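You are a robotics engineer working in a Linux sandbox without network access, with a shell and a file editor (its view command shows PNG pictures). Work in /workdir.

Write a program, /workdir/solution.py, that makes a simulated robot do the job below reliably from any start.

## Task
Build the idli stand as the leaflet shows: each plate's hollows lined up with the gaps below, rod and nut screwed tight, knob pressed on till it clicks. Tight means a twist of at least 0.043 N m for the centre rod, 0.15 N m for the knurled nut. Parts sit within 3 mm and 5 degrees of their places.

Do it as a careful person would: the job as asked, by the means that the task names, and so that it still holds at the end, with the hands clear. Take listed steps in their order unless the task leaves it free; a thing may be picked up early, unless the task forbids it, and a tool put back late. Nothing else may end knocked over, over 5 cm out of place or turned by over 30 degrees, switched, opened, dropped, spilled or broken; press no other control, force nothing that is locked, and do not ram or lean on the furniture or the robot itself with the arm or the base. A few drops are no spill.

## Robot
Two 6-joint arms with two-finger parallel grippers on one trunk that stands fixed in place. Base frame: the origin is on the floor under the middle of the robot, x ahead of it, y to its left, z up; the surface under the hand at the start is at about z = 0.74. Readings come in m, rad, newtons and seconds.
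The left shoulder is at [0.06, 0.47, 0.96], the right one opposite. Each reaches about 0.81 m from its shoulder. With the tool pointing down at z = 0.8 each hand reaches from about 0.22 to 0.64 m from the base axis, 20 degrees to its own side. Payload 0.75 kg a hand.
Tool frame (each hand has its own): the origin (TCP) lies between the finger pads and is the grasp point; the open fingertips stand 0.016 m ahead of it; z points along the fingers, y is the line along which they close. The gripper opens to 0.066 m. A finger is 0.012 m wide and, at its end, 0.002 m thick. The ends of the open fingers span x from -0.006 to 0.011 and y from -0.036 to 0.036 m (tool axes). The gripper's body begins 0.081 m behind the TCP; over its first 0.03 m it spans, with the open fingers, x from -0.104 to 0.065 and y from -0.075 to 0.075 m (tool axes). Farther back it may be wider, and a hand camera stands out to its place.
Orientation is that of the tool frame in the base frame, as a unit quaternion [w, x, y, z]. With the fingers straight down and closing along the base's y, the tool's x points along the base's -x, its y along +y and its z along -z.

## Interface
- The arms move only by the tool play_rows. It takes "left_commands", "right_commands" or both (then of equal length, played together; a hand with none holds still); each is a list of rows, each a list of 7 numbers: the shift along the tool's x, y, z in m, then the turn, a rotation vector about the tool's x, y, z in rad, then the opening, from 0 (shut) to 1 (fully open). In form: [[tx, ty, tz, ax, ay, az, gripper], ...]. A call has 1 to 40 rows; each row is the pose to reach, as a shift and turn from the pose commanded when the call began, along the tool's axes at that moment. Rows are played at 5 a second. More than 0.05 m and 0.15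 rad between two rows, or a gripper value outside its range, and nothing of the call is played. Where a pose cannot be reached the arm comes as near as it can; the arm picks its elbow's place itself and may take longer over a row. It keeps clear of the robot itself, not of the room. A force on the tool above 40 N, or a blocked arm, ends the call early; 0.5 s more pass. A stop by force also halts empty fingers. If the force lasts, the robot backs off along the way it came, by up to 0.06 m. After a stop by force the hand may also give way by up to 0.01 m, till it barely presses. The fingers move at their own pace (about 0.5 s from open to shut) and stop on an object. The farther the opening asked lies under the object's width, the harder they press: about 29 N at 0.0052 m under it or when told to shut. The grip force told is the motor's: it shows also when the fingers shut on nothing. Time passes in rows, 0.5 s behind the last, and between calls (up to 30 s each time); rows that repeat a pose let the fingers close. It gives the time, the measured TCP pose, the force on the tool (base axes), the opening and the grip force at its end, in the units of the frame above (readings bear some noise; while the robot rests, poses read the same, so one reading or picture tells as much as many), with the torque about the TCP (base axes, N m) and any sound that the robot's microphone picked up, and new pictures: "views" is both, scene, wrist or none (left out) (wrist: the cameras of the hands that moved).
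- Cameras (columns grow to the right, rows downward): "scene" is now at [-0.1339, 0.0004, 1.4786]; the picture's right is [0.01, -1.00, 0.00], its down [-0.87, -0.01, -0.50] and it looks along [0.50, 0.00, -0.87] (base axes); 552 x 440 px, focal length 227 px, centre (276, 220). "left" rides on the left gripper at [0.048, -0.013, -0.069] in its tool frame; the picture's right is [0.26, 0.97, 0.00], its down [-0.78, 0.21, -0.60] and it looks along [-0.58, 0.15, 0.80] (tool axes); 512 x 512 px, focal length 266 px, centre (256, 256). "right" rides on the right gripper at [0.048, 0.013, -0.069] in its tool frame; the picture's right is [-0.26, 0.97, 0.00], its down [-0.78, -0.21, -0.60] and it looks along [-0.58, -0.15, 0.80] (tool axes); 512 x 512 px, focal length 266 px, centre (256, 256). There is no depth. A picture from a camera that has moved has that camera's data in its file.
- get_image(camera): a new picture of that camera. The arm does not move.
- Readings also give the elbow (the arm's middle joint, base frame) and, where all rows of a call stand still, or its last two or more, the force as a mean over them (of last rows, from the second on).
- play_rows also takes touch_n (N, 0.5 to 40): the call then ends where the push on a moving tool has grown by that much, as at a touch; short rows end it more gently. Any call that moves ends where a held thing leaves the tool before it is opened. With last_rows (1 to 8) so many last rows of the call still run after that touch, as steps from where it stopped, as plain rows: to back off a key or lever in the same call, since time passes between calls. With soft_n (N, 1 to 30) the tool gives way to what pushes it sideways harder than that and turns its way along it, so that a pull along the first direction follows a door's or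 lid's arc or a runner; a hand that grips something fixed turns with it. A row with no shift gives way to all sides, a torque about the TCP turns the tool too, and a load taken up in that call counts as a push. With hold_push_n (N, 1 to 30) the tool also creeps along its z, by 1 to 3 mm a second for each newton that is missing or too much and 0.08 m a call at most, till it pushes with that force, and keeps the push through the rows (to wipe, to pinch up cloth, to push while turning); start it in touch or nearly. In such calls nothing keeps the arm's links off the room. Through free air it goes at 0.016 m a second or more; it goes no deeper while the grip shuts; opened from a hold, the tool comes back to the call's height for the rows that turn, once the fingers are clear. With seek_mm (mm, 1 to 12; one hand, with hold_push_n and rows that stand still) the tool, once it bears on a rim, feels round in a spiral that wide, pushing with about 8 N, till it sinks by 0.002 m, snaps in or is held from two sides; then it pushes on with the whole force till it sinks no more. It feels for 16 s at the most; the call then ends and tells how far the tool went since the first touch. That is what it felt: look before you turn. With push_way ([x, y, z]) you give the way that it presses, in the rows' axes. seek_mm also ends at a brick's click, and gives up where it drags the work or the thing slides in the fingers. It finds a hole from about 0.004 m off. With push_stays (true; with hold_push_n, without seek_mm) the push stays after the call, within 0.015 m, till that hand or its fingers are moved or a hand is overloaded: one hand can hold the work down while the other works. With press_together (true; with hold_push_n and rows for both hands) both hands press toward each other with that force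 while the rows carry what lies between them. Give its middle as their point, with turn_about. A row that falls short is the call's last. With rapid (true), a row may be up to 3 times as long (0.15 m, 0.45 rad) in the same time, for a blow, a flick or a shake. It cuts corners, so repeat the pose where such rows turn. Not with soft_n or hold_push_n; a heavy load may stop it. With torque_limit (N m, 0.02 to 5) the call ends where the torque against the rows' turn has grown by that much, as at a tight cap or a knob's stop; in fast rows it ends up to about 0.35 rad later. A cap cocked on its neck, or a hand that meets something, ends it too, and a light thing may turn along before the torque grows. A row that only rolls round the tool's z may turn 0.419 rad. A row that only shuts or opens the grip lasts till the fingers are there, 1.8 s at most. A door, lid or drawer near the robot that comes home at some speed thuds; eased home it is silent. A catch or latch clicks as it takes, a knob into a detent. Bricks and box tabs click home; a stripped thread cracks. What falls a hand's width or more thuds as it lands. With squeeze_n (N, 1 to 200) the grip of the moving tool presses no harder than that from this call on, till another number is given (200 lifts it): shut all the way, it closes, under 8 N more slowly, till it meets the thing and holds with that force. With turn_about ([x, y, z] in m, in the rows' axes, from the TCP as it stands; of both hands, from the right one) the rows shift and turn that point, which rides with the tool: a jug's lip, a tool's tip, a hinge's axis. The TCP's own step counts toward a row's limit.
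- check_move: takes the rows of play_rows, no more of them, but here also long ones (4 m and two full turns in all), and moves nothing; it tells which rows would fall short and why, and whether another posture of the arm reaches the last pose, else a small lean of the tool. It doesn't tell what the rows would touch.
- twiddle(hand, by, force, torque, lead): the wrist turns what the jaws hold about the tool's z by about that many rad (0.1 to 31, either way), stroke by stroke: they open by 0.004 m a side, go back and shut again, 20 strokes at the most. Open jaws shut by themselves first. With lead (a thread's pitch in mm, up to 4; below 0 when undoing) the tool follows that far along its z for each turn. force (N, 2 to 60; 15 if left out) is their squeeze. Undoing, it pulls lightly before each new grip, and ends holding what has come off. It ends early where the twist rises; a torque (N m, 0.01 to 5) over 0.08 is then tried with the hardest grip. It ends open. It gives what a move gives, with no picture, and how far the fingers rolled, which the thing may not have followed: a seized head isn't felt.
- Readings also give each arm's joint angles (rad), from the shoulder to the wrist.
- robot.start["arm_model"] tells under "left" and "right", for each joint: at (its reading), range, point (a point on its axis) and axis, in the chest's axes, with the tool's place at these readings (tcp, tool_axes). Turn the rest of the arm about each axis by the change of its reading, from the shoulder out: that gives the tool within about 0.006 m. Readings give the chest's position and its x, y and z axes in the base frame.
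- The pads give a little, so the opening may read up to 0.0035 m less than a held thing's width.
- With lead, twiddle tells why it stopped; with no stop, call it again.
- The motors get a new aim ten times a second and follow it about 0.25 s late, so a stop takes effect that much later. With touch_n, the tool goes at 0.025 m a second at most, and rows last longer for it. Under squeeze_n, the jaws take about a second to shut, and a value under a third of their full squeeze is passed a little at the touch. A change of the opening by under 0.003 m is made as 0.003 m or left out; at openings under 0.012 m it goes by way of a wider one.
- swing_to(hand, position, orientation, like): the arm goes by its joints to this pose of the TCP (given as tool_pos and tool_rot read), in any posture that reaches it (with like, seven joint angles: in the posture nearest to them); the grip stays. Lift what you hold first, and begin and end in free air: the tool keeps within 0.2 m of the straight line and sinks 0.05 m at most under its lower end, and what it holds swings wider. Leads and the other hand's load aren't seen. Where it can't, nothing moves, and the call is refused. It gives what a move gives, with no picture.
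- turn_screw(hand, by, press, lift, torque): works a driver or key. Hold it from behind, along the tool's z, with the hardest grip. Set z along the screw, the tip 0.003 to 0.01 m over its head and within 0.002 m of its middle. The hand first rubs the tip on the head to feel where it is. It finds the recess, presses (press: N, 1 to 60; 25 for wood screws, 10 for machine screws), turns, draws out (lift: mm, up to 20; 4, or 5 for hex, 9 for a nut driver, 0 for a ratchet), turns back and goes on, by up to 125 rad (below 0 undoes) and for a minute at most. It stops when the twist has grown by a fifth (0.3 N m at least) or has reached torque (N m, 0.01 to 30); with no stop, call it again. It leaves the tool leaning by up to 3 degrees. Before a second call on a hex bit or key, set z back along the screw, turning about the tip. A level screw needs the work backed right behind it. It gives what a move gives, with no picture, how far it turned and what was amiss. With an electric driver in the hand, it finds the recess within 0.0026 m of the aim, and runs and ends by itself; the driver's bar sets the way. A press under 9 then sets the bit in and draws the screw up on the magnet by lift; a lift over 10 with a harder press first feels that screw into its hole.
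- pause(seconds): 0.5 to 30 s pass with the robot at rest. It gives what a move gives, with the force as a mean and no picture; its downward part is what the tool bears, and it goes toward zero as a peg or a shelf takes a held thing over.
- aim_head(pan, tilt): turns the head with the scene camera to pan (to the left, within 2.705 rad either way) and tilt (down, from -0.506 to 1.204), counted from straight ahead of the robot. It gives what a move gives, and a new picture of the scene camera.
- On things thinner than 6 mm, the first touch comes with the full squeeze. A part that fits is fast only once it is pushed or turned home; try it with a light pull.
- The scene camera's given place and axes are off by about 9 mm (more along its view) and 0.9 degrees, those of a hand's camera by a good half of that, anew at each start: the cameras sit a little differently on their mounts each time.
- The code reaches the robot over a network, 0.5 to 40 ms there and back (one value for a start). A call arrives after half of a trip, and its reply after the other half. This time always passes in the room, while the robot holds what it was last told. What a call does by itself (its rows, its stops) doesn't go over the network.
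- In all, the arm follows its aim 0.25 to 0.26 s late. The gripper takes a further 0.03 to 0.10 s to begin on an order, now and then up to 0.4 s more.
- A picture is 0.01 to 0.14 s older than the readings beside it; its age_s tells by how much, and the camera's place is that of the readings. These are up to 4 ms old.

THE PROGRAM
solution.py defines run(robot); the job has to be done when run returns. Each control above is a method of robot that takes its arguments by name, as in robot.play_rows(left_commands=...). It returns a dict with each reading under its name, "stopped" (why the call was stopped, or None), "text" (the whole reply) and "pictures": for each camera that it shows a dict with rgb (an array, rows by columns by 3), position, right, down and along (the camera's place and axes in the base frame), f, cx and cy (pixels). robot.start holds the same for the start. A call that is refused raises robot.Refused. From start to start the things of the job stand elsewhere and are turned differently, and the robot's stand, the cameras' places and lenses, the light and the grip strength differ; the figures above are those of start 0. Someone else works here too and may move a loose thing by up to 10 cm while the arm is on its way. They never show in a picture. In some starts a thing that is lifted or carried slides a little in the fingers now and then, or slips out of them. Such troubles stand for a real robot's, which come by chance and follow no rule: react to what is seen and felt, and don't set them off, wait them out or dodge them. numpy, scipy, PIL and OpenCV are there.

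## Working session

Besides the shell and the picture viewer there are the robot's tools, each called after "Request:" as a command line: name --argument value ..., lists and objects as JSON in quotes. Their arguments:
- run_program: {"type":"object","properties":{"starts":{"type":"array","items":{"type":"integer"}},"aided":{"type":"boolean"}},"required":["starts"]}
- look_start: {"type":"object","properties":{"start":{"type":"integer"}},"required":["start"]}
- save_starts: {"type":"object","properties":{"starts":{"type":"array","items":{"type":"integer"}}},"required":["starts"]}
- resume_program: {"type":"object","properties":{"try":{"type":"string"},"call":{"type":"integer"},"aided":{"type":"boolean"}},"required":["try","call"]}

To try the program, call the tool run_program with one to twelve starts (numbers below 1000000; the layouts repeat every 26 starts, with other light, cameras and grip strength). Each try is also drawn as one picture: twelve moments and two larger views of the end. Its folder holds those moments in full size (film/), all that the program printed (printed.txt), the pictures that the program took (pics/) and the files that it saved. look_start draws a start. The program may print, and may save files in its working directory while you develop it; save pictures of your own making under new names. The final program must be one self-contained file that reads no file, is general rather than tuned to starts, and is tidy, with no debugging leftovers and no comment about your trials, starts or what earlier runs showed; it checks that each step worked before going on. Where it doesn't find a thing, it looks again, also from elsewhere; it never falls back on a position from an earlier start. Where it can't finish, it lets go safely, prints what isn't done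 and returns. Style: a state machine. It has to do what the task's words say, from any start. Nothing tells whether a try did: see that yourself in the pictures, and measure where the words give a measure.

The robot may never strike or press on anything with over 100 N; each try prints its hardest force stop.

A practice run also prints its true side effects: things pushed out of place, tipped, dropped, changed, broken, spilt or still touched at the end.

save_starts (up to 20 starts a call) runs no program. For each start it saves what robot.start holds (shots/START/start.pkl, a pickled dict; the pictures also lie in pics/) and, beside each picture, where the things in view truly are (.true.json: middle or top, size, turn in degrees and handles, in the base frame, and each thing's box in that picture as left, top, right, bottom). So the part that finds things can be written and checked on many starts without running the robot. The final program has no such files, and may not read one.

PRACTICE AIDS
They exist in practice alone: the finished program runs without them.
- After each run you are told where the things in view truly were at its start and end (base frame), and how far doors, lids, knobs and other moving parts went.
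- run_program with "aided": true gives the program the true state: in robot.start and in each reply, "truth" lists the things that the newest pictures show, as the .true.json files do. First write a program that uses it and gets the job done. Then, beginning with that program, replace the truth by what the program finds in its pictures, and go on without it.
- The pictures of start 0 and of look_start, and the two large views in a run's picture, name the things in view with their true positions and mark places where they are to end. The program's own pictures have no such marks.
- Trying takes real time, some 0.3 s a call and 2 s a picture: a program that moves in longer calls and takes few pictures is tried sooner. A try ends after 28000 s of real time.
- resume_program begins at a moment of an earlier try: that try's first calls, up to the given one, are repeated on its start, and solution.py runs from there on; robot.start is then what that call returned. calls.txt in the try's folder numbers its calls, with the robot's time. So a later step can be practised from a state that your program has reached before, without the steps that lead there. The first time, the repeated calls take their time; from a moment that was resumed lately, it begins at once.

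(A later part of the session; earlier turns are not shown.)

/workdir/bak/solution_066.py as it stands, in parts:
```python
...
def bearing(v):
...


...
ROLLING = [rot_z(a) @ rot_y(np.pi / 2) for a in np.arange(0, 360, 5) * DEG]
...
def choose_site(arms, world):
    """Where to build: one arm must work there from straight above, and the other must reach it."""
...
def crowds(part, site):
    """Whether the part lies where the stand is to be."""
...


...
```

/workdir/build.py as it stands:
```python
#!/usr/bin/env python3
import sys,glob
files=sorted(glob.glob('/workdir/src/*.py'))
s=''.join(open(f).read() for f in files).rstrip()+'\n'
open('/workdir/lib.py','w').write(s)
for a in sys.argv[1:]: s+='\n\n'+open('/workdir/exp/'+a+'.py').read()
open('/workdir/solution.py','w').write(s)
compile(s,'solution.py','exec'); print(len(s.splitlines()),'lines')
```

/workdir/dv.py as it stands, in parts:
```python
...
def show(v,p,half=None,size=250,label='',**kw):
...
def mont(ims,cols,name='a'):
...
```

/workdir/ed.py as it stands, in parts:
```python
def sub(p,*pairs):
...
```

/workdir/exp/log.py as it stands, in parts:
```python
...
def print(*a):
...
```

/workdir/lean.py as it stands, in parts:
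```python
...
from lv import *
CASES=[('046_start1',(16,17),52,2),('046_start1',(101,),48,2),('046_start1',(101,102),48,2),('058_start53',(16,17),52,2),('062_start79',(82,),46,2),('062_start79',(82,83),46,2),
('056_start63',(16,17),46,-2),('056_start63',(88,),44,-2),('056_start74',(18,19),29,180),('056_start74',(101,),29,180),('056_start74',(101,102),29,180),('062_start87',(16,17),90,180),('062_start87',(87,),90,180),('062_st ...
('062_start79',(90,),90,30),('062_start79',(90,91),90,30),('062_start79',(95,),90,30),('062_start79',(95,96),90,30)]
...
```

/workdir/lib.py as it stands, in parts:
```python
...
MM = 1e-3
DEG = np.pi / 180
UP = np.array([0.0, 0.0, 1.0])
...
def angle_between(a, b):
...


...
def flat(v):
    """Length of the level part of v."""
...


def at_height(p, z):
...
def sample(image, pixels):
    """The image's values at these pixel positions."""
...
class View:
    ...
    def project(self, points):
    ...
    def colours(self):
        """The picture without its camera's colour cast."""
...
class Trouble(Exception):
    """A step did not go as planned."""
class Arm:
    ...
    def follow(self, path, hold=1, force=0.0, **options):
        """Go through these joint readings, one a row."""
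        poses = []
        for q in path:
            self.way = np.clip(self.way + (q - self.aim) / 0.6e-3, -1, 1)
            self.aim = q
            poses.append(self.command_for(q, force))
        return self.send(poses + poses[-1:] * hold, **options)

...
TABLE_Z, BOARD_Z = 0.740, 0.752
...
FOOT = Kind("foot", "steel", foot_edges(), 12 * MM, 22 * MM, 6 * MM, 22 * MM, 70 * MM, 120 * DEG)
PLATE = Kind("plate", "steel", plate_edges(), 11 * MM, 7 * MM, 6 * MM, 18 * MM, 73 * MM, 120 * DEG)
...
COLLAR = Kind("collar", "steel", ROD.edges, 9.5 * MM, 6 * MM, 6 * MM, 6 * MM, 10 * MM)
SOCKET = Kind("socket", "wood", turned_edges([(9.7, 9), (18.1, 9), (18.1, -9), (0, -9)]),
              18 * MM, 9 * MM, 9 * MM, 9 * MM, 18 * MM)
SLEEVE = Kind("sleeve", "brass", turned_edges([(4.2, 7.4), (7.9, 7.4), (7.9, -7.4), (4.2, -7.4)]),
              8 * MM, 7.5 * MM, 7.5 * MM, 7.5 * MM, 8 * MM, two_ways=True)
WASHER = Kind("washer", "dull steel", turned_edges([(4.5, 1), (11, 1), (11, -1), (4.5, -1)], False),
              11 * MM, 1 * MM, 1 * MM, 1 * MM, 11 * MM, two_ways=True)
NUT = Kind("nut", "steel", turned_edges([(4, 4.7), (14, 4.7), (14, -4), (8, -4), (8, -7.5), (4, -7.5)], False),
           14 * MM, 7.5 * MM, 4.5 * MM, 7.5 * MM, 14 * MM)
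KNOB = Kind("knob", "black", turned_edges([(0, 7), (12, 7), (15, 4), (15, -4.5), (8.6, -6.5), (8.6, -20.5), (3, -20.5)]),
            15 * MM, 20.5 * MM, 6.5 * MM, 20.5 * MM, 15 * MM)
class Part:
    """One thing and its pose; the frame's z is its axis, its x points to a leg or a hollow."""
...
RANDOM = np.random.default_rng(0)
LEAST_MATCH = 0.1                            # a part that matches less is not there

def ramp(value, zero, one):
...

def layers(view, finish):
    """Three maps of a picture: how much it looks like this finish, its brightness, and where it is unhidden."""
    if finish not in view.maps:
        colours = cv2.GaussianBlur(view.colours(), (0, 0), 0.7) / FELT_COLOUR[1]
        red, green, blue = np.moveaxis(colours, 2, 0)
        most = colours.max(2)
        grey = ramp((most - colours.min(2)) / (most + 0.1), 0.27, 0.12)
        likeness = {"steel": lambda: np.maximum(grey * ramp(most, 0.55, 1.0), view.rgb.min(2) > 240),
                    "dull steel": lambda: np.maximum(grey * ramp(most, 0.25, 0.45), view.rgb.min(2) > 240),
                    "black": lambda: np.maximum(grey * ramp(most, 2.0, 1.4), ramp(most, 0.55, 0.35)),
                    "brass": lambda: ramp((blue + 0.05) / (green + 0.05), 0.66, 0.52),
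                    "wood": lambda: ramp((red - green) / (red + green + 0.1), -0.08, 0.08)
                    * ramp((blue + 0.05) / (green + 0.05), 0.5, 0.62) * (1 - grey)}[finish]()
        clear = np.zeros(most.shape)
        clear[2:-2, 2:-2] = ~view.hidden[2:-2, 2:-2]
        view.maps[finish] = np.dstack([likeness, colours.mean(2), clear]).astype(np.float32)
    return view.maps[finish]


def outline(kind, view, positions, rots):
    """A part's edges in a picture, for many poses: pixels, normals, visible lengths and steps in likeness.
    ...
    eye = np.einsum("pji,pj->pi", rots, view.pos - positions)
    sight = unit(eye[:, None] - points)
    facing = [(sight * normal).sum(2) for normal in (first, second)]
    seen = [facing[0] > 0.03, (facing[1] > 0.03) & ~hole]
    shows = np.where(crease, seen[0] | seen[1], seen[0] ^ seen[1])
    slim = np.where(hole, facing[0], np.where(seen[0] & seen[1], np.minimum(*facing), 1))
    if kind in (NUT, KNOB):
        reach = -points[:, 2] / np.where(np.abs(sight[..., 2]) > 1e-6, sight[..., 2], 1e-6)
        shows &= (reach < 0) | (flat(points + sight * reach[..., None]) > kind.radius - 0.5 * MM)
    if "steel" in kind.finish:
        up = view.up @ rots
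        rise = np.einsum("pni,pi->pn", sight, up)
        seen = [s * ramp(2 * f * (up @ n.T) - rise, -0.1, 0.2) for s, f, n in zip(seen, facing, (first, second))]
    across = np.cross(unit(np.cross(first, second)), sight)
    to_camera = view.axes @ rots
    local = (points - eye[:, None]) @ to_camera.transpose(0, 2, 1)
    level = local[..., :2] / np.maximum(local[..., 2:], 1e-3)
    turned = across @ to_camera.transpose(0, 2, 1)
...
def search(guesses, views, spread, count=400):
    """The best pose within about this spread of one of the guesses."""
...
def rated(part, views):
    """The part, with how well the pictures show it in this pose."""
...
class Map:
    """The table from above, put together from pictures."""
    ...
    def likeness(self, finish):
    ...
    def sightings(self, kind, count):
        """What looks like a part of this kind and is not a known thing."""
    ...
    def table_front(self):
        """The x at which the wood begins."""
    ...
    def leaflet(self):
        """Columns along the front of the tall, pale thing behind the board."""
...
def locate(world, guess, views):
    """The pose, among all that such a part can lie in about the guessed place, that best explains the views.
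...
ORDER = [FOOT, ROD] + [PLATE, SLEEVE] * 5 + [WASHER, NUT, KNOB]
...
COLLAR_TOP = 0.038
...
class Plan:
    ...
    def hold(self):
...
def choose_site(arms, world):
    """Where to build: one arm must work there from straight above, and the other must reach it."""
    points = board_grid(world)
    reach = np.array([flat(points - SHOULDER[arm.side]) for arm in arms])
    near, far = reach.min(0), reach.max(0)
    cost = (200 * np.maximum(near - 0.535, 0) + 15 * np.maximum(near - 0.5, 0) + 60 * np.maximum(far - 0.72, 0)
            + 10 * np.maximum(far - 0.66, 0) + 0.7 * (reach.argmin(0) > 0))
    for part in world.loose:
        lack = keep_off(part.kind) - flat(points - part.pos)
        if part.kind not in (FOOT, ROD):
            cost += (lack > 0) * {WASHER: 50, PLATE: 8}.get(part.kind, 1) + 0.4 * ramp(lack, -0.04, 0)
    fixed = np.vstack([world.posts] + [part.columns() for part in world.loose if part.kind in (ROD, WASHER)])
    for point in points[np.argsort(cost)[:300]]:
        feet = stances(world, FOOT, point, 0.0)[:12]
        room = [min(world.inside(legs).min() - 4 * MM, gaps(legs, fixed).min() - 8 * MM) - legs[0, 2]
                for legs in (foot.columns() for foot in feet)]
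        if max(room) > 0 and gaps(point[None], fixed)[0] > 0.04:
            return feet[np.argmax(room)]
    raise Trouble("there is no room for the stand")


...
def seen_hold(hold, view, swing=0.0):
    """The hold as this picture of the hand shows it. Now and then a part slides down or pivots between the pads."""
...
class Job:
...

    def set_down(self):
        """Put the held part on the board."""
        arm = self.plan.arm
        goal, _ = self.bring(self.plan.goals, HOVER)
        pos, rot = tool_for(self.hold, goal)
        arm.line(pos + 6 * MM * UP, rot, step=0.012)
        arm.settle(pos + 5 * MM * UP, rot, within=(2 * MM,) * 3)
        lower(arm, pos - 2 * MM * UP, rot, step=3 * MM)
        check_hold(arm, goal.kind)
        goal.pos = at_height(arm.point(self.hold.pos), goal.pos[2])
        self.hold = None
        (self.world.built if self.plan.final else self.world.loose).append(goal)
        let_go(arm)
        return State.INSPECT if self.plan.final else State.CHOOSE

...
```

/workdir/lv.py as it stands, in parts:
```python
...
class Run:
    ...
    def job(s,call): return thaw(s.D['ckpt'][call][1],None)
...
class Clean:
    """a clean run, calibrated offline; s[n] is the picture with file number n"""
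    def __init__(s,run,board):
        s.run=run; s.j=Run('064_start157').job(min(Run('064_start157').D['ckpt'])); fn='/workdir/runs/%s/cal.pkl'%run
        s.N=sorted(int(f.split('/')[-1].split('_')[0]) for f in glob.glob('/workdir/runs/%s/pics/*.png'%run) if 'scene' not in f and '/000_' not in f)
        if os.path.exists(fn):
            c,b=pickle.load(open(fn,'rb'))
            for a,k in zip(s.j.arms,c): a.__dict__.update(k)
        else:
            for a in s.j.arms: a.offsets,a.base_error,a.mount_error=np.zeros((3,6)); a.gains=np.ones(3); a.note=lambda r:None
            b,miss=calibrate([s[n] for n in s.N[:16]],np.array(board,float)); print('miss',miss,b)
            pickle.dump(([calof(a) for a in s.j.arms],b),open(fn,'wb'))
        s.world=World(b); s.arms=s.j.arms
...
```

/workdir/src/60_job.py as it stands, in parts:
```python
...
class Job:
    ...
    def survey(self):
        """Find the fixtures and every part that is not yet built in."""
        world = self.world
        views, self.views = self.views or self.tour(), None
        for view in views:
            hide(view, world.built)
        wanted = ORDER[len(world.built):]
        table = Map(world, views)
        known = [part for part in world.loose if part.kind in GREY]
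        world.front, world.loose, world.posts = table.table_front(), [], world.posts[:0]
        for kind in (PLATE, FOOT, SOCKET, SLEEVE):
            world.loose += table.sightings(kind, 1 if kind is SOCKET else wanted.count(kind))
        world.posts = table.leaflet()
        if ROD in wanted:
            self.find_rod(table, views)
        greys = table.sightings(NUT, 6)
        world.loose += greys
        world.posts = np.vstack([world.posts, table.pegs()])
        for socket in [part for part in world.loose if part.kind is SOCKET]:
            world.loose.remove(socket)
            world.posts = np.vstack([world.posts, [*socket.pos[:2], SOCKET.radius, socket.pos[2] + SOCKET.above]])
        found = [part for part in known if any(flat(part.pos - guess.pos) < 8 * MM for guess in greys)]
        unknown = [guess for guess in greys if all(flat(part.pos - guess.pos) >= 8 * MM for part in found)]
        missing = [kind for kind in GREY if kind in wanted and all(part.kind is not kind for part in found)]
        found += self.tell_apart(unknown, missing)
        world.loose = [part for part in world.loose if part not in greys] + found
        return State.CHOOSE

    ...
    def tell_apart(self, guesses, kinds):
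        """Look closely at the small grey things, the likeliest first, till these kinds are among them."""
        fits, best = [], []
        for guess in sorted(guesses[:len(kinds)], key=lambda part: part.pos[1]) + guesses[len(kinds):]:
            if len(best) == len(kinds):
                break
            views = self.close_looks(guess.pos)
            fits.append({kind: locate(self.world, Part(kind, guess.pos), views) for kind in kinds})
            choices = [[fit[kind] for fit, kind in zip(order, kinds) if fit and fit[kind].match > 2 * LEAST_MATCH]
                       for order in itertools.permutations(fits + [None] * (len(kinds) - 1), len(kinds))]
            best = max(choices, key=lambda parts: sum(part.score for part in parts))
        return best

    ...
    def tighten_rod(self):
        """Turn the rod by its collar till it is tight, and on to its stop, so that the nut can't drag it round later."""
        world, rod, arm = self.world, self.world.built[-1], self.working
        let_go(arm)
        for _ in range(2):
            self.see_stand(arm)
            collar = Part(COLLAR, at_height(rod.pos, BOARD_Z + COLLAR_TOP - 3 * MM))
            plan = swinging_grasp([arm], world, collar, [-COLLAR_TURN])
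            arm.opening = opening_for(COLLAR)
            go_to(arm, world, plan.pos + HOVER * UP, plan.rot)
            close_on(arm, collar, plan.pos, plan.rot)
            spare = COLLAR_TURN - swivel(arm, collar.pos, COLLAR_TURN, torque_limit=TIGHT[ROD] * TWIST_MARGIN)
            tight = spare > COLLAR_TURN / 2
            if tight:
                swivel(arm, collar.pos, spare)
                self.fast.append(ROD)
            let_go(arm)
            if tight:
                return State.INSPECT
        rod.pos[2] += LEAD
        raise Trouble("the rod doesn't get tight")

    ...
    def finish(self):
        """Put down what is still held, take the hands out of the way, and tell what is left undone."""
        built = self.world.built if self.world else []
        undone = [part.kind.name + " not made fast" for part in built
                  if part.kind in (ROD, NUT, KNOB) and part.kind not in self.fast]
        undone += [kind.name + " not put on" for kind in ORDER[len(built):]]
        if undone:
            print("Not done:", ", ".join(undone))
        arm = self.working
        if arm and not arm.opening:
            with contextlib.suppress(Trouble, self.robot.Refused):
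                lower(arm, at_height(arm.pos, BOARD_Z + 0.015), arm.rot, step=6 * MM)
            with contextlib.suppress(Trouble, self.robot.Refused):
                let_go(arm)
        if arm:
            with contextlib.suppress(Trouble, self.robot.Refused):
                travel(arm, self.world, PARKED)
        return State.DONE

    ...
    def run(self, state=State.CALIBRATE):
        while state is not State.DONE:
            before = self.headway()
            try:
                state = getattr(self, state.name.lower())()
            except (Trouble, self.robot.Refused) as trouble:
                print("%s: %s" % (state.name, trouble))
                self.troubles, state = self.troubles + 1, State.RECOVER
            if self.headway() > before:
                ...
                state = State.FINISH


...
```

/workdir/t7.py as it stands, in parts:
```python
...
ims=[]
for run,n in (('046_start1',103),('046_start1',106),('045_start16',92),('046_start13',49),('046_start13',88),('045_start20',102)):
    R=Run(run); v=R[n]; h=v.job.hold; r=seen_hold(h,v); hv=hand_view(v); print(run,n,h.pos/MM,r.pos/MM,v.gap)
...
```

View /workdir/view/a.png

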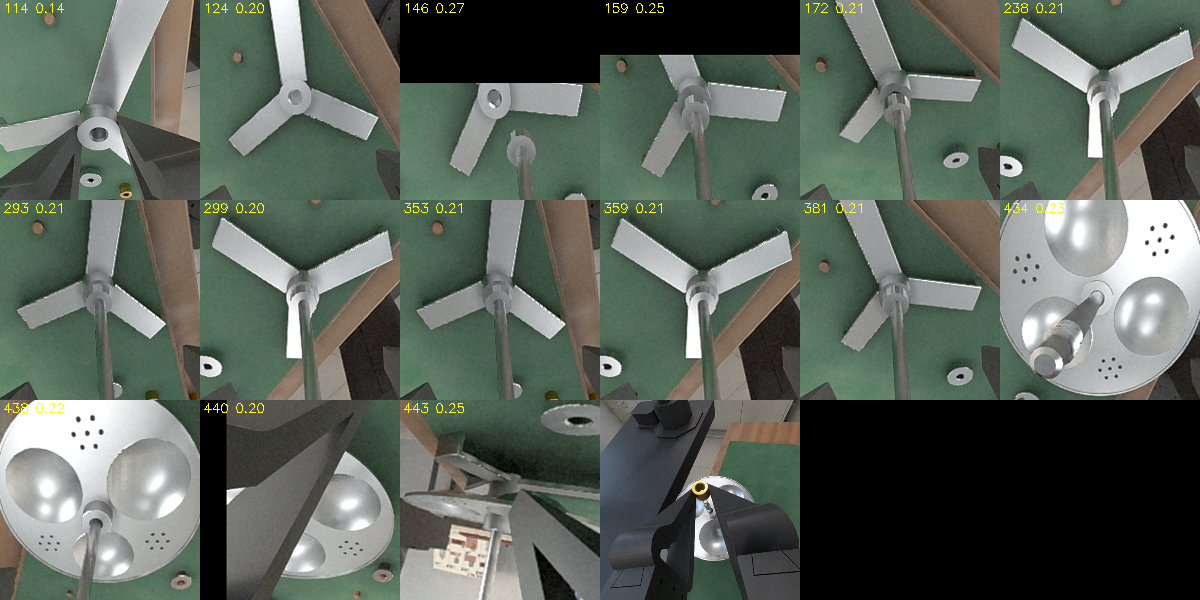

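```bash
cd /workdir && for f in runs/0[56]*/log.txt; do awk '/TIGHTEN_ROD/{t=1} /INSPECT|RECOVER/{t=0} t&&/grip 0 /{for(i=1;i<=NF;i++) if($i ~ /^gap/) printf "%s ", substr($i,4)}' $f; done; echo; grep -h "collar is not" runs/0[456]*/printed.txt | wc -l; grep -n "^PLATFORM\|^BOARD_Z\|^TABLE_Z\|FELT_HALF =" src/*.py; sed -n 1,60p src/00_head.py
```

```text
17.9 17.7 17.8 17.8 17.9 17.9 17.8 17.7 17.8 17.8 17.9 17.8 17.7 17.9 17.6 17.8 17.7 17.8 17.8 18.0 17.6 17.9 17.7 17.7 17.8 18.0 17.5 18.0 
2
src/20_arm.py:5:PLATFORM_FRONT, PLATFORM_TOP = 0.192, 0.840  # of the robot's own base, with the margin that it keeps
src/30_calib.py:3:TABLE_Z, BOARD_Z = 0.740, 0.752
src/30_calib.py:4:FELT_HALF = np.array([0.1655, 0.4255])
"""Builds the idli stand of the leaflet with two soft-jointed arms."""
import contextlib
import copy
import functools
import itertools
from dataclasses import dataclass
from enum import Enum, auto

import cv2
import numpy as np
from scipy import ndimage
from scipy.optimize import least_squares
from scipy.spatial.transform import Rotation

MM = 1e-3
DEG = np.pi / 180
UP = np.array([0.0, 0.0, 1.0])
SIDES = ("left", "right")
```

```bash
cd /workdir && python3 - <<'EOF'
from ed import *
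sub('20','''        """Go through these joint readings, one a row."""
        poses = []
''','''        """Go through these joint readings, one a row."""
        if not path:
            raise Trouble("a move is out of reach")
        poses = []
''')
sub('37','''        shows &= (reach < 0) | (flat(points + sight * reach[..., None]) > kind.radius - 0.5 * MM)
''','''        in_line = flat(points + sight * reach[..., None]) < kind.radius - 0.5 * MM      # with the part's head
        shows &= (reach < 0) | ~in_line
        seen = [s | in_line & (kind is KNOB) for s in seen]
''')
sub('45','''            cost += (lack > 0) * {WASHER: 50, PLATE: 8}.get(part.kind, 1) + 0.4 * ramp(lack, -0.04, 0)
''','''            cost += (lack > 0) * {WASHER: 50, PLATE: 8}.get(part.kind, 1) + 0.4 * ramp(lack, -0.04, 0)
        if part.kind is WASHER:              # should it fall by its peg, the hand needs room on all sides
            cost += 1.5 * ramp(lack, -0.07, -0.02)
''')
sub('60','''        found += self.tell_apart(unknown, missing)
''','''        for part in found:
            part.match = 0.0
        found += self.tell_apart(unknown, missing)
''','''        fits, best = [], []
''','''        fits, best, least = [], [], LEAST_MATCH * (2 if self.troubles < 2 else 1)
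''','''fit[kind].match > 2 * LEAST_MATCH]''','''fit[kind].match > least]''',
'''            collar = Part(COLLAR, at_height(rod.pos, BOARD_Z + COLLAR_TOP - 3 * MM))
''','''            depth = max(3 - 1.5 * self.troubles, 0) * MM      # fingers that reach too deep close on the foot's hub
            collar = Part(COLLAR, at_height(rod.pos, BOARD_Z + COLLAR_TOP - depth))
''','''            except (Trouble, self.robot.Refused) as trouble:''','''            except Exception as trouble:     # whatever it is, the hands must not be left where they are''')
s=open('src/60_job.py').read(); s=s.replace('contextlib.suppress(Trouble, self.robot.Refused)','contextlib.suppress(Exception)'); open('src/60_job.py','w').write(s)
EOF
./build.py; cat > /tmp/t.py <<'EOF'
from lv import *
import glob
C=Clean('066_start162',[.447,-.04,1*DEG]); w=C.world
kn=np.array([.665,-.11,.753])
def rep(tag,w,p,V):
    print(tag,*['%s %.0f %.2f t%.0f |'%(k.name,s.score,s.match,angle_between(s.axis,UP)/DEG) for k in (KNOB,NUT,WASHER) for s in [locate(w,Part(k,p),V)]],flush=True)
for ns in ((62,64),(983,985)): rep(ns,w,kn+[.004,-.004,0],[C[n] for n in ns])
C=Clean('066_start172',[.445,.05,0]); rep(172,C.world,np.array([.699,-.039,.753]),[C[907],C[909]])
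for run in sys.argv[1:] or ['056_start58','062_start79','062_start87','064_start157','062_start94','062_start85','045_start16']:
    R=Run(run); w=R[30].job.world
    ns=[n for n in range(16,26) if R.E[n]['state']=='survey']
    for n in ns[::2]:
        V=[R[n],R[n+1]]; T=[t for t in R.E[n]['truth'] if any(k in t['name'] for k in ('nut','knob','washer'))]
        t=min(T,key=lambda t:np.linalg.norm(V[0].project(np.array(t['centre']))-[256,136])); rep((run,t['name'][-6:],t['tilt']),w,np.array(t['centre']),V)
EOF
OMP_NUM_THREADS=1 python3 - < /tmp/t.py
```

```text
2271 lines
(62, 64) knob 35 0.25 t177 | nut -4 0.08 t73 | washer 12 0.20 t13 |
(983, 985) knob 46 0.28 t178 | nut -17 -0.05 t90 | washer 1 0.16 t10 |
172 knob 70 0.33 t178 | nut 19 0.28 t76 | washer 34 0.33 t6 |
('056_start58', 'washer', 0) knob 14 0.21 t160 | nut 19 0.29 t69 | washer 103 0.76 t0 |
('056_start58', 'g knob', 180) knob 142 0.56 t178 | nut -2 0.08 t25 | washer 38 0.38 t11 |
('056_start58', 'ed nut', 0) knob 23 -0.05 t0 | nut 170 0.86 t0 | washer -8 -0.02 t0 |
('062_start79', 'ed nut', 52) knob 7 0.13 t42 | nut 59 0.69 t53 | washer 25 0.17 t0 |
('062_start79', 'washer', 0) knob 34 0.36 t159 | nut 25 0.23 t35 | washer 144 0.89 t0 |
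('062_start79', 'g knob', 0) knob 123 0.60 t0 | nut -17 -0.22 t90 | washer 6 0.22 t26 |
('062_start87', 'ed nut', 90) knob -27 -0.03 t66 | nut 47 0.54 t90 | washer 7 0.19 t51 |
('062_start87', 'washer', 0) knob -7 0.04 t2 | nut 24 0.25 t35 | washer 114 0.81 t0 |
('062_start87', 'g knob', 0) knob 133 0.56 t0 | nut -6 -0.00 t90 | washer 7 0.31 t36 |
('064_start157', 'ed nut', 52) knob 7 0.16 t55 | nut 53 0.66 t53 | washer 30 0.34 t24 |
('064_start157', 'washer', 0) knob 24 0.29 t158 | nut 21 0.24 t37 | washer 133 0.85 t0 |
('064_start157', 'g knob', 0) knob 108 0.55 t0 | nut -13 -0.17 t46 | washer -5 -0.00 t63 |
('062_start94', 'ed nut', 0) knob 33 0.27 t167 | nut 160 0.85 t0 | washer -6 0.10 t21 |
('062_start94', 'g knob', 180) knob 115 0.51 t177 | nut -4 0.07 t24 | washer 24 0.32 t13 |
('062_start94', 'washer', 0) knob 5 0.15 t159 | nut 11 0.29 t62 | washer 94 0.71 t0 |
('062_start85', 'washer', 0) knob 23 0.32 t159 | nut 21 0.31 t67 | washer 86 0.64 t0 |
('062_start85', 'ed nut', 0) knob 47 0.02 t0 | nut 151 0.80 t0 | washer 2 0.14 t31 |
('062_start85', 'g knob', 0) knob 80 0.48 t0 | nut -14 -0.25 t90 | washer 0 0.00 t7 |
('045_start16', 'ed nut', 0) knob 62 -0.02 t0 | nut 159 0.84 t0 | washer 1 0.11 t19 |
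('045_start16', 'g knob', 180) knob 106 0.49 t177 | nut -4 0.05 t155 | washer 21 0.28 t10 |
('045_start16', 'washer', 0) knob 23 0.30 t158 | nut 23 0.23 t32 | washer 103 0.75 t0 |
```

```bash
cd /workdir && cat > /tmp/t.py <<'EOF'
from lv import *
C=Clean('066_start162',[.447,-.04,1*DEG]); w=C.world
kn=np.array([.665,-.11,.753]); V=[C[62],C[64]]; ims=[]
R=Run('056_start58'); V2=[R[18],R[19]]
for w,V,kn in ((w,V,kn),(R[30].job.world,V2,np.array([t for t in R.E[18]['truth'] if 'knob' in t['name']][0]['centre']))):
  s=locate(w,Part(KNOB,kn),V); print(s.pos*1e3,s.score,s.match)
  for v in V:
    one=search([s],[v],[.003,.003,.002,.03,.03,0],800); print('   single',one.pos*1e3,one.score,one.match,'joint',rated(Part(KNOB,s.pos,s.rot),[v]).match)
    px,n,L,st=[x[0] for x in outline(KNOB,v,s.pos[None],s.rot[None])]
    gap=n*max(1.2,1*MM*v.f/np.linalg.norm(s.pos-v.pos)); i,o=(sample(layers(v,'black'),px+k*gap) for k in (-1,1))
    con=abs(i[:,1]-o[:,1])/(i[:,1]+o[:,1]+.2); m=(L>0)&(abs(st)>.5); m0=(L>0)&~m
    print('     len',L[m].sum(),L[m0].sum(),'in',np.average((i[:,0]*(st>0)+o[:,0]*(st<0))[m],weights=L[m]),'out',np.average((o[:,0]*(st>0)+i[:,0]*(st<0))[m],weights=L[m]),'con',np.average(con[m],weights=L[m]),np.average(con[m0],weights=L[m0]))
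    ims+=[show(v,s,size=300),show(v,s,size=300,img=layers(v,'black')[...,0]*255)]
mont(ims,4)
EOF
OMP_NUM_THREADS=1 python3 - < /tmp/t.py
```

```text
[ 666.23 -112.57  746.28] 34.93230291199449 0.24604195403965332
   single [ 668.6  -111.6   743.04] 44.57258370233541 0.3625390790173692 joint 0.2673798450067686
     len 150.25074470603073 53.96389068589286 in 0.6156420207227136 out 0.2551876258764177 con 0.20890498971671947 0.13339917682499006
   single [ 671.48 -113.87  742.07] 46.23709551293418 0.3740502901002058 joint 0.22417083395276455
     len 145.57318650750474 56.198511428930935 in 0.4969641208482077 out 0.2220820619575062 con 0.22494238720218657 0.14077618842379422
[ 664.79 -113.48  745.53] 142.2749516753849 0.558558987057842
   single [ 665.53 -113.42  745.01] 82.40210779286315 0.5917161320034096 joint 0.561296201479349
     len 139.78666691099522 62.24356141206039 in 0.9448639456275311 out 0.2573952122284662 con 0.21196536840159483 0.1645286823809854
   single [ 665.51 -111.4   743.37] 87.65127502156582 0.6037028939977157 joint 0.5558773693828452
     len 144.82561738927228 56.04116635028563 in 0.9110090034501628 out 0.27640967559880064 con 0.23764937774361033 0.2181501466426252
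```

View /workdir/view/a.png

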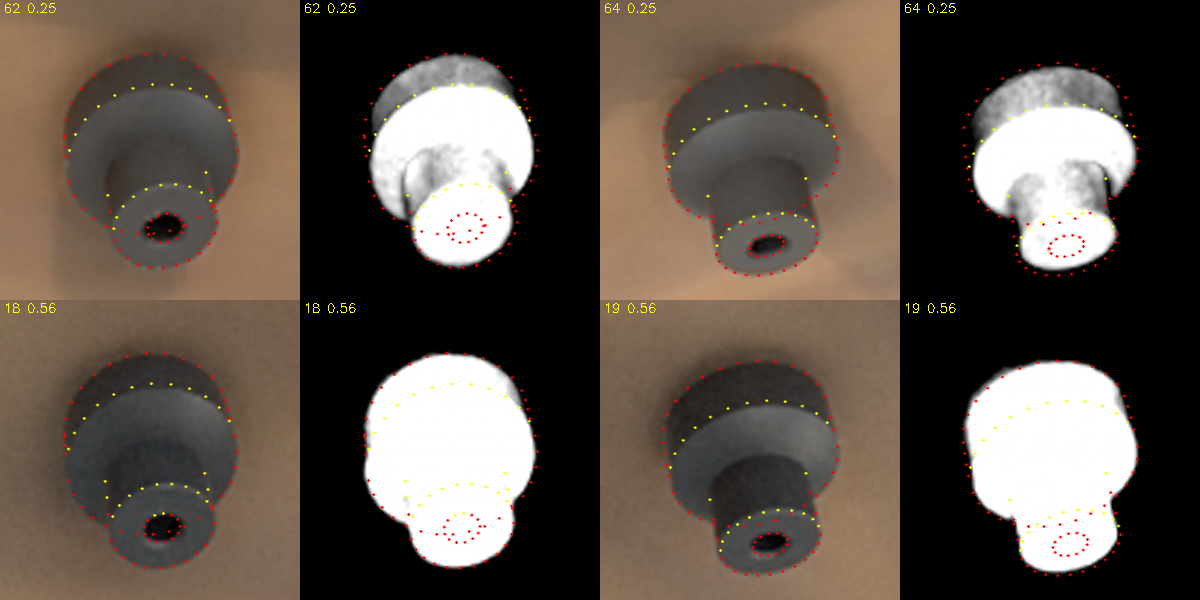

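```bash
cd /workdir && python3 - <<'EOF'
from ed import *
sub('37','''def layers(view, finish):''','''def greyness(colours):
    return ramp(np.ptp(colours, axis=2) / (colours.max(2) + 0.1), 0.27, 0.12)


def layers(view, finish):''','''        most = colours.max(2)
        grey = ramp((most - colours.min(2)) / (most + 0.1), 0.27, 0.12)
''','''        most, grey = colours.max(2), greyness(colours)
''','''                    "black": lambda: np.maximum(grey * ramp(most, 2.0, 1.4), ramp(most, 0.55, 0.35)),
''','''                    "black": lambda: np.max([grey * ramp(most, 2.0, 1.4), ramp(most, 0.55, 0.35),
                                             greyness(colours / WOOD_TINT) * ramp(most, 1.0, 0.7)], axis=0),
''','''LEAST_MATCH = 0.1 ''','''WOOD_TINT = np.array([1.2, 1.05, 1.0])       # what a dark thing takes on from the table
LEAST_MATCH = 0.1 ''','''        seen = [s | in_line & (kind is KNOB) for s in seen]
''','''        if kind is KNOB:                     # black on black
            seen = [s | in_line | hole for s in seen]
''')
EOF
./build.py; cat > /tmp/t.py <<'EOF'
from lv import *
import glob
C=Clean('066_start162',[.447,-.04,1*DEG]); w=C.world
kn=np.array([.665,-.11,.753])
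def rep(tag,w,p,V):
    print(tag,*['%s %.0f %.2f t%.0f %s|'%(k.name,s.score,s.match,angle_between(s.axis,UP)/DEG,((s.pos-p)*1e3).round()) for k in (KNOB,) for s in [locate(w,Part(k,p),V)]],flush=True)
for ns in ((62,64),(983,985)): rep(ns,w,kn+[.004,-.004,0],[C[n] for n in ns])
C=Clean('066_start172',[.445,.05,0]); rep(172,C.world,np.array([.699,-.039,.753]),[C[907],C[909]])
for run in sys.argv[1:] or ['056_start58','062_start79','062_start87','064_start157','062_start94','062_start85','045_start16']:
    R=Run(run); w=R[30].job.world
    ns=[n for n in range(16,26) if R.E[n]['state']=='survey']
    for n in ns[::2]:
        V=[R[n],R[n+1]]; T=[t for t in R.E[n]['truth'] if any(k in t['name'] for k in ('nut','knob','washer'))]
        t=min(T,key=lambda t:np.linalg.norm(V[0].project(np.array(t['centre']))-[256,136])); rep((run,t['name'][-6:],t['tilt']),w,np.array(t['centre']),V)
    for n,e in enumerate(R.E):
        if e['state'] in ('pick','thread','set_down') and n>60:
            v=R[n]; j=v.job
            if j.plan.part.kind is KNOB:
                if j.hold: r=seen_hold(j.hold,v); print('      hold',n,(r.pos-j.hold.pos)*1e3,'%.2f'%r.match)
                elif e['gap']>.04 and np.linalg.norm(v.pos-j.plan.part.pos)<.18: rep('      pick %d t%d'%(n,[t for t in e['truth'] if 'knob' in t['name']][0]['tilt']),j.world,j.plan.part.pos,[v])
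EOF
cat > /tmp/t2.py <<'EOF'
from lv import *
ims=[]
for run,b in (('066_start162',[.447,-.04,1*DEG]),('066_start172',[.445,.05,0]),('066_start170',0),('066_start181',0),('066_start167',0)):
    C=Clean(run,b); V=[C[n] for n in C.N[:16]]; w=C.world; T=Map(w,V); w.front=T.table_front()
    for kind in (PLATE, FOOT, SOCKET, SLEEVE): w.loose += T.sightings(kind, 1 if kind is SOCKET else ORDER.count(kind))
    w.posts=T.leaflet(); print(run,[(p.pos[:2]*1e3).round() for p in T.sightings(NUT,6)])
    ims.append(cv2.cvtColor((T.likeness('black')[::-1,::-1]*255).astype(np.uint8),cv2.COLOR_GRAY2BGR))
mont(ims,2)
EOF
(OMP_NUM_THREADS=1 python3 - < /tmp/t2.py > /tmp/o2.txt 2>&1 &) ; OMP_NUM_THREADS=1 python3 - < /tmp/t.py; cat /tmp/o2.txt
```

```text
2277 lines
(62, 64) knob 96 0.47 t177 [-3.  1. -7.]|
(983, 985) knob 92 0.46 t178 [-3.  1. -7.]|
172 knob 128 0.53 t178 [-3. -3. -8.]|
('056_start58', 'washer', 0) knob 10 0.17 t160 [  4.  -2. -15.]|
('056_start58', 'g knob', 180) knob 148 0.60 t178 [-0. -4. -7.]|
('056_start58', 'ed nut', 0) knob 32 -0.02 t0 [ 0. -7. 14.]|
      pick 100 t180 knob 74 0.61 t177 [-0. -0.  1.]|
      pick 101 t180 knob 64 0.63 t171 [-0.  0. -0.]|
      hold 102 [ 1.28 -0.03  0.38] 0.96
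      pick 104 t90 knob 33 0.51 t88 [ 0. -0. -2.]|
      pick 105 t90 knob 42 0.48 t88 [0. 1. 1.]|
      hold 106 [-0.13  0.05  0.18] 0.73
      hold 107 [-0.13  0.01  0.18] 0.70
('062_start79', 'ed nut', 52) knob 6 0.16 t24 [-3.  3. -4.]|
('062_start79', 'washer', 0) knob 33 0.35 t159 [  4.   4. -16.]|
('062_start79', 'g knob', 0) knob 123 0.60 t0 [ 0. -0.  7.]|
      pick 101 t0 knob 63 0.55 t0 [-1. -1.  1.]|
      pick 102 t0 knob 57 0.52 t0 [ 0. -0. -0.]|
      hold 103 [-1.32 -0.02 -0.32] 0.55
('062_start87', 'ed nut', 90) knob -30 -0.08 t163 [  3.   3. -14.]|
('062_start87', 'washer', 0) knob 14 0.22 t159 [ -1.   2. -16.]|
('062_start87', 'g knob', 0) knob 138 0.57 t0 [-6. -1.  7.]|
      pick 93 t0 knob 72 0.57 t0 [-0.  0.  0.]|
      pick 94 t0 knob 66 0.57 t0 [-0. -1. -0.]|
      hold 95 [1.05 0.31 3.14] 0.77
      hold 96 [-0.43 -0.38 -1.32] 0.73
      hold 97 [-0.38 -0.05 -0.11] 0.76
      hold 98 [-0.06 -0.03 -0.02] 0.76
('064_start157', 'ed nut', 52) knob -0 0.07 t7 [-1. -1. -2.]|
('064_start157', 'washer', 0) knob 24 0.28 t158 [  3.   4. -14.]|
('064_start157', 'g knob', 0) knob 107 0.55 t0 [-0. -0.  7.]|
      pick 127 t0 knob 50 0.44 t0 [ 0. -0.  0.]|
      pick 128 t0 knob 41 0.41 t0 [ 0. -1.  0.]|
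      hold 129 [-0.01 -0.    0.04] 0.57
('062_start94', 'ed nut', 0) knob 35 -0.04 t0 [-5. -4. 14.]|
('062_start94', 'g knob', 180) knob 146 0.61 t177 [-4. -3. -6.]|
('062_start94', 'washer', 0) knob 13 0.21 t159 [ -1.   3. -15.]|
      pick 91 t180 knob 65 0.56 t177 [0. 0. 0.]|
      pick 92 t180 knob 64 0.66 t177 [-1. -0.  1.]|
      hold 93 [ 0.55 -0.03  0.04] 0.77
      pick 95 t90 knob 37 0.57 t90 [-1. -1. -2.]|
      pick 96 t90 knob 23 0.39 t122 [-0. -2.  1.]|
      hold 97 [-0.06 -0.06 -0.03] 0.14
('062_start85', 'washer', 0) knob 17 0.21 t158 [  0.  -3. -16.]|
('062_start85', 'ed nut', 0) knob 47 0.02 t0 [-7. -6. 15.]|
('062_start85', 'g knob', 0) knob 80 0.48 t0 [-2. -3.  7.]|
      pick 109 t0 knob 59 0.64 t0 [-1.  0.  0.]|
      pick 110 t0 knob 40 0.39 t0 [ 0. -0.  0.]|
      hold 111 [-0.77  0.03  0.05] 0.64
('045_start16', 'ed nut', 0) knob 20 0.20 t161 [-3. -0. -3.]|
('045_start16', 'g knob', 180) knob 138 0.58 t178 [-4. -2. -7.]|
('045_start16', 'washer', 0) knob 21 0.27 t159 [ -0.   3. -16.]|
      pick 101 t180 knob 83 0.64 t177 [ 0. -0.  0.]|
      pick 102 t180 knob 73 0.71 t176 [-1. -0.  0.]|
      hold 103 [-0.13 -0.09 -0.21] 0.83
      pick 105 t90 knob 13 0.29 t87 [ 1.  2. -3.]|
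      pick 123 t90 knob 35 0.54 t89 [ 2.  1. -4.]|
      pick 124 t90 knob 24 0.36 t148 [ 4. -5. -0.]|
      hold 125 [-0.14 -0.06 -0.3 ] 0.53
066_start162 [array([319., -59.]), array([ 664., -111.]), array([ 449., -179.]), array([ 259., -414.]), array([314., 437.]), array([641., 408.])]
066_start172 [array([ 510., -125.]), array([ 662., -115.]), array([440., -85.]), array([ 289., -387.]), array([ 361., -388.]), array([ 259., -357.])]
066_start170 [array([286.,  24.]), array([ 439., -183.]), array([601., -29.]), array([325., 421.]), array([372., 412.]), array([ 339., -533.])]
066_start181 [array([361., -17.]), array([ 446., -191.]), array([ 608., -250.]), array([343., 407.]), array([ 354., -489.]), array([309., 403.])]
066_start167 [array([ 392., -147.]), array([443., -85.]), array([ 618., -181.]), array([ 257., -490.]), array([331., 482.]), array([ 412., -445.])]
```

View /workdir/view/a.png

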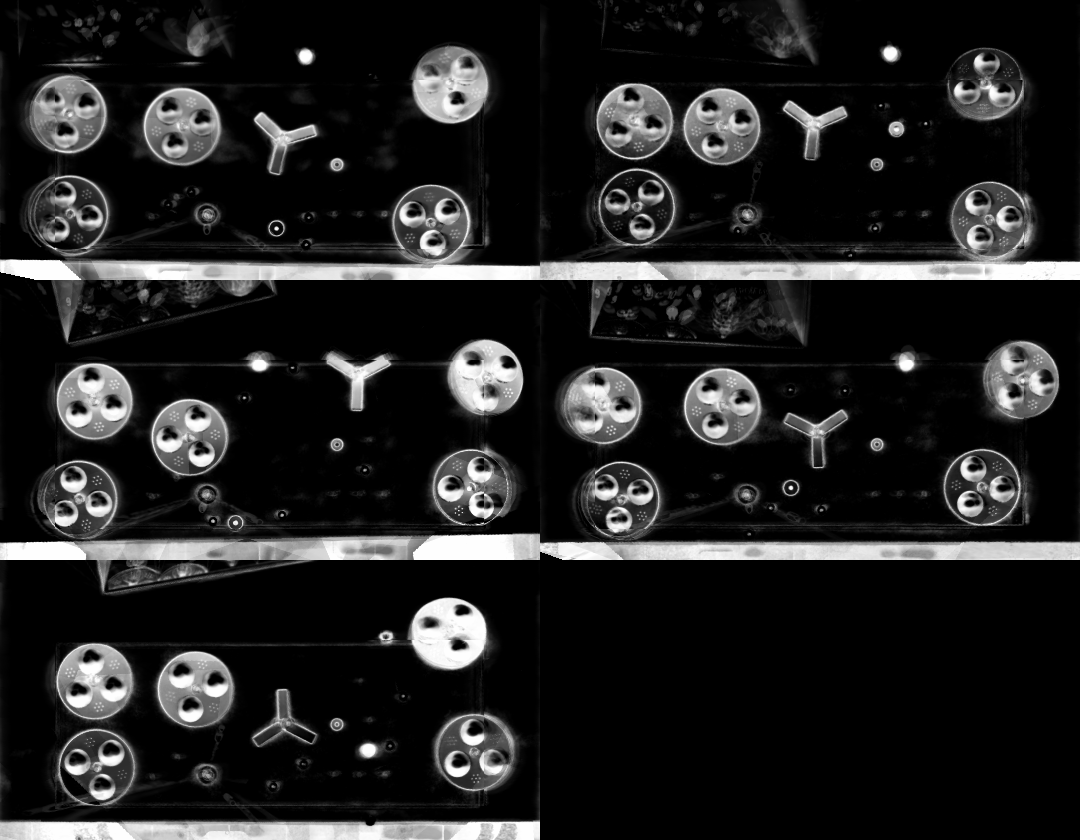

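```bash
cd /workdir && cat > /tmp/t.py <<'EOF'
from lv import *
ims=[]; rng=np.random.default_rng(0)
for run,ns in (('062_start94',(95,96)),('045_start16',(123,124)),('056_start58',(104,105))):
    R=Run(run); V=[R[n] for n in ns]; j=V[0].job; p=j.plan.part
    for k in range(3):
        s=locate(j.world,p,V); print(run,'%.0f %.2f t%.0f b%.0f'%(s.score,s.match,angle_between(s.axis,UP)/DEG,bearing(s.axis)/DEG),s.pos*1e3,p.pos*1e3,flush=True)
    s.pos; r=search([Part(KNOB,at_height(p.pos,.767),rot) for rot in ROLLING],V,[.006,.006,0,0,0,0],5000); print('    rim %.0f b%.0f'%(r.score,bearing(r.axis)/DEG),r.pos*1e3)
    ims+=[show(v,s,size=200) for v in V]
mont(ims,6)
EOF
cat > /tmp/t2.py <<'EOF'
from lv import *
import glob
old={}; exec(open('bak/solution_066.py').read().split('def choose_site')[1].split('def crowds')[0].join(['def old_site','']),globals())
for d in sorted(glob.glob('runs/06[24]*/log.pkl')+glob.glob('runs/056*/log.pkl')):
    R=Run(d.split('/')[1]); c=min(c for c,(n,b) in R.D['ckpt'].items() if n=='choose'); j=R.job(c); w=j.world
    ws=[p for p in w.loose if p.kind is WASHER][0]
    print(d[5:16],*['%s d%.0f n%d'%((s.pos[:2]*1e3).round(),flat(s.pos-ws.pos)*1e3,sum(crowds(p,s) for p in w.loose)) for s in (old_site(j.arms,w),choose_site(j.arms,w))],flush=True)
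EOF
(OMP_NUM_THREADS=1 python3 - < /tmp/t2.py > /tmp/o2.txt 2>&1 &) ; OMP_NUM_THREADS=1 python3 - < /tmp/t.py; cat /tmp/o2.txt
```

```text
062_start94 57 0.45 t89 b141 [ 478.3  -271.79  767.26] [ 479.33 -270.33  766.92]
062_start94 57 0.45 t90 b140 [ 478.35 -271.78  767.17] [ 479.33 -270.33  766.92]
062_start94 57 0.45 t90 b140 [ 478.4  -271.79  767.02] [ 479.33 -270.33  766.92]
    rim 56 b140 [ 478.44 -271.71  767.  ]
045_start16 88 0.54 t90 b140 [ 481.6  -269.48  766.8 ] [ 479.96 -270.4   766.92]
045_start16 88 0.53 t90 b140 [ 481.61 -269.43  766.85] [ 479.96 -270.4   766.92]
045_start16 90 0.54 t90 b140 [ 481.63 -269.45  766.8 ] [ 479.96 -270.4   766.92]
    rim 88 b140 [ 481.24 -269.    767.  ]
056_start58 73 0.50 t90 b-90 [ 492.1  -323.63  766.55] [ 491.89 -323.66  766.92]
056_start58 74 0.51 t90 b-90 [ 492.04 -323.66  766.49] [ 491.89 -323.66  766.92]
056_start58 73 0.50 t90 b-90 [ 492.07 -323.64  766.43] [ 491.89 -323.66  766.92]
    rim 79 b-90 [ 492.23 -323.64  767.  ]
056_start26 [373. -90.] d129 n2 [433.  80.] d223 n1
056_start29 [432. 143.] d390 n0 [432. 143.] d390 n0
056_start30 [344.  61.] d215 n1 [344.  61.] d215 n1
056_start44 [328.  49.] d181 n1 [328.  49.] d181 n1
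056_start47 [371. 162.] d229 n2 [371. 162.] d229 n2
056_start50 [391.  94.] d223 n0 [391.  94.] d223 n0
056_start51 [ 326. -135.] d133 n1 [ 326. -125.] d137 n1
056_start54 [411.  73.] d220 n1 [411.  73.] d220 n1
056_start58 [326.  14.] d229 n1 [326.  14.] d229 n1
056_start63 [322. 110.] d229 n1 [322. 110.] d229 n1
056_start74 [431. 123.] d237 n1 [431. 123.] d237 n1
056_start75 [369. -73.] d154 n1 [366.  27.] d229 n1
062_start12 [369. -73.] d153 n1 [366.  27.] d229 n1
062_start79 [433.  89.] d175 n0 [433.  89.] d175 n0
062_start83 [415.  69.] d220 n0 [415.  69.] d220 n0
062_start85 [ 431. -135.] d105 n0 [362. -84.] d174 n2
062_start86 [ 418. -122.] d148 n0 [ 418. -112.] d154 n0
062_start87 [373.  84.] d238 n0 [373.  84.] d238 n0
062_start90 [325. -43.] d229 n0 [325. -43.] d229 n0
062_start91 [454. 120.] d163 n0 [454. 130.] d173 n0
062_start93 [405.  71.] d209 n0 [405.  71.] d209 n0
062_start94 [362.  70.] d175 n0 [362.  70.] d175 n0
062_start97 [380.  66.] d229 n1 [380.  66.] d229 n1
062_start98 [ 419. -151.] d147 n1 [ 419. -141.] d153 n1
064_start13 [434.  90.] d176 n0 [434.  90.] d176 n0
064_start15 [434.  90.] d175 n0 [434.  90.] d175 n0
```

View /workdir/view/a.png

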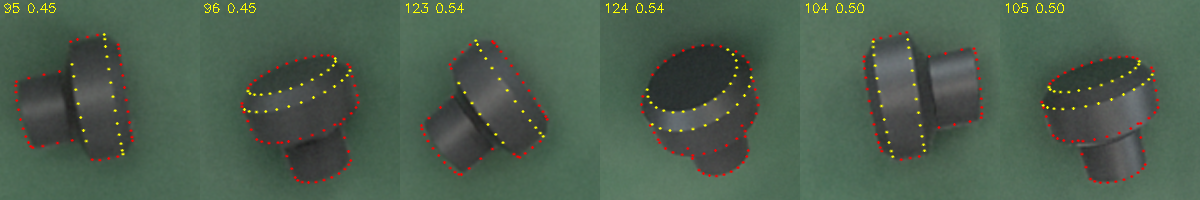

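```bash
cd /workdir && ./build.py && rm -rf bak/src_067 && cp -r src bak/src_067 && cp solution.py bak/solution_067.py && python3 -m pyflakes solution.py 2>/dev/null | head; awk 'length>122' solution.py | wc -l
```

```text
2277 lines
0
```

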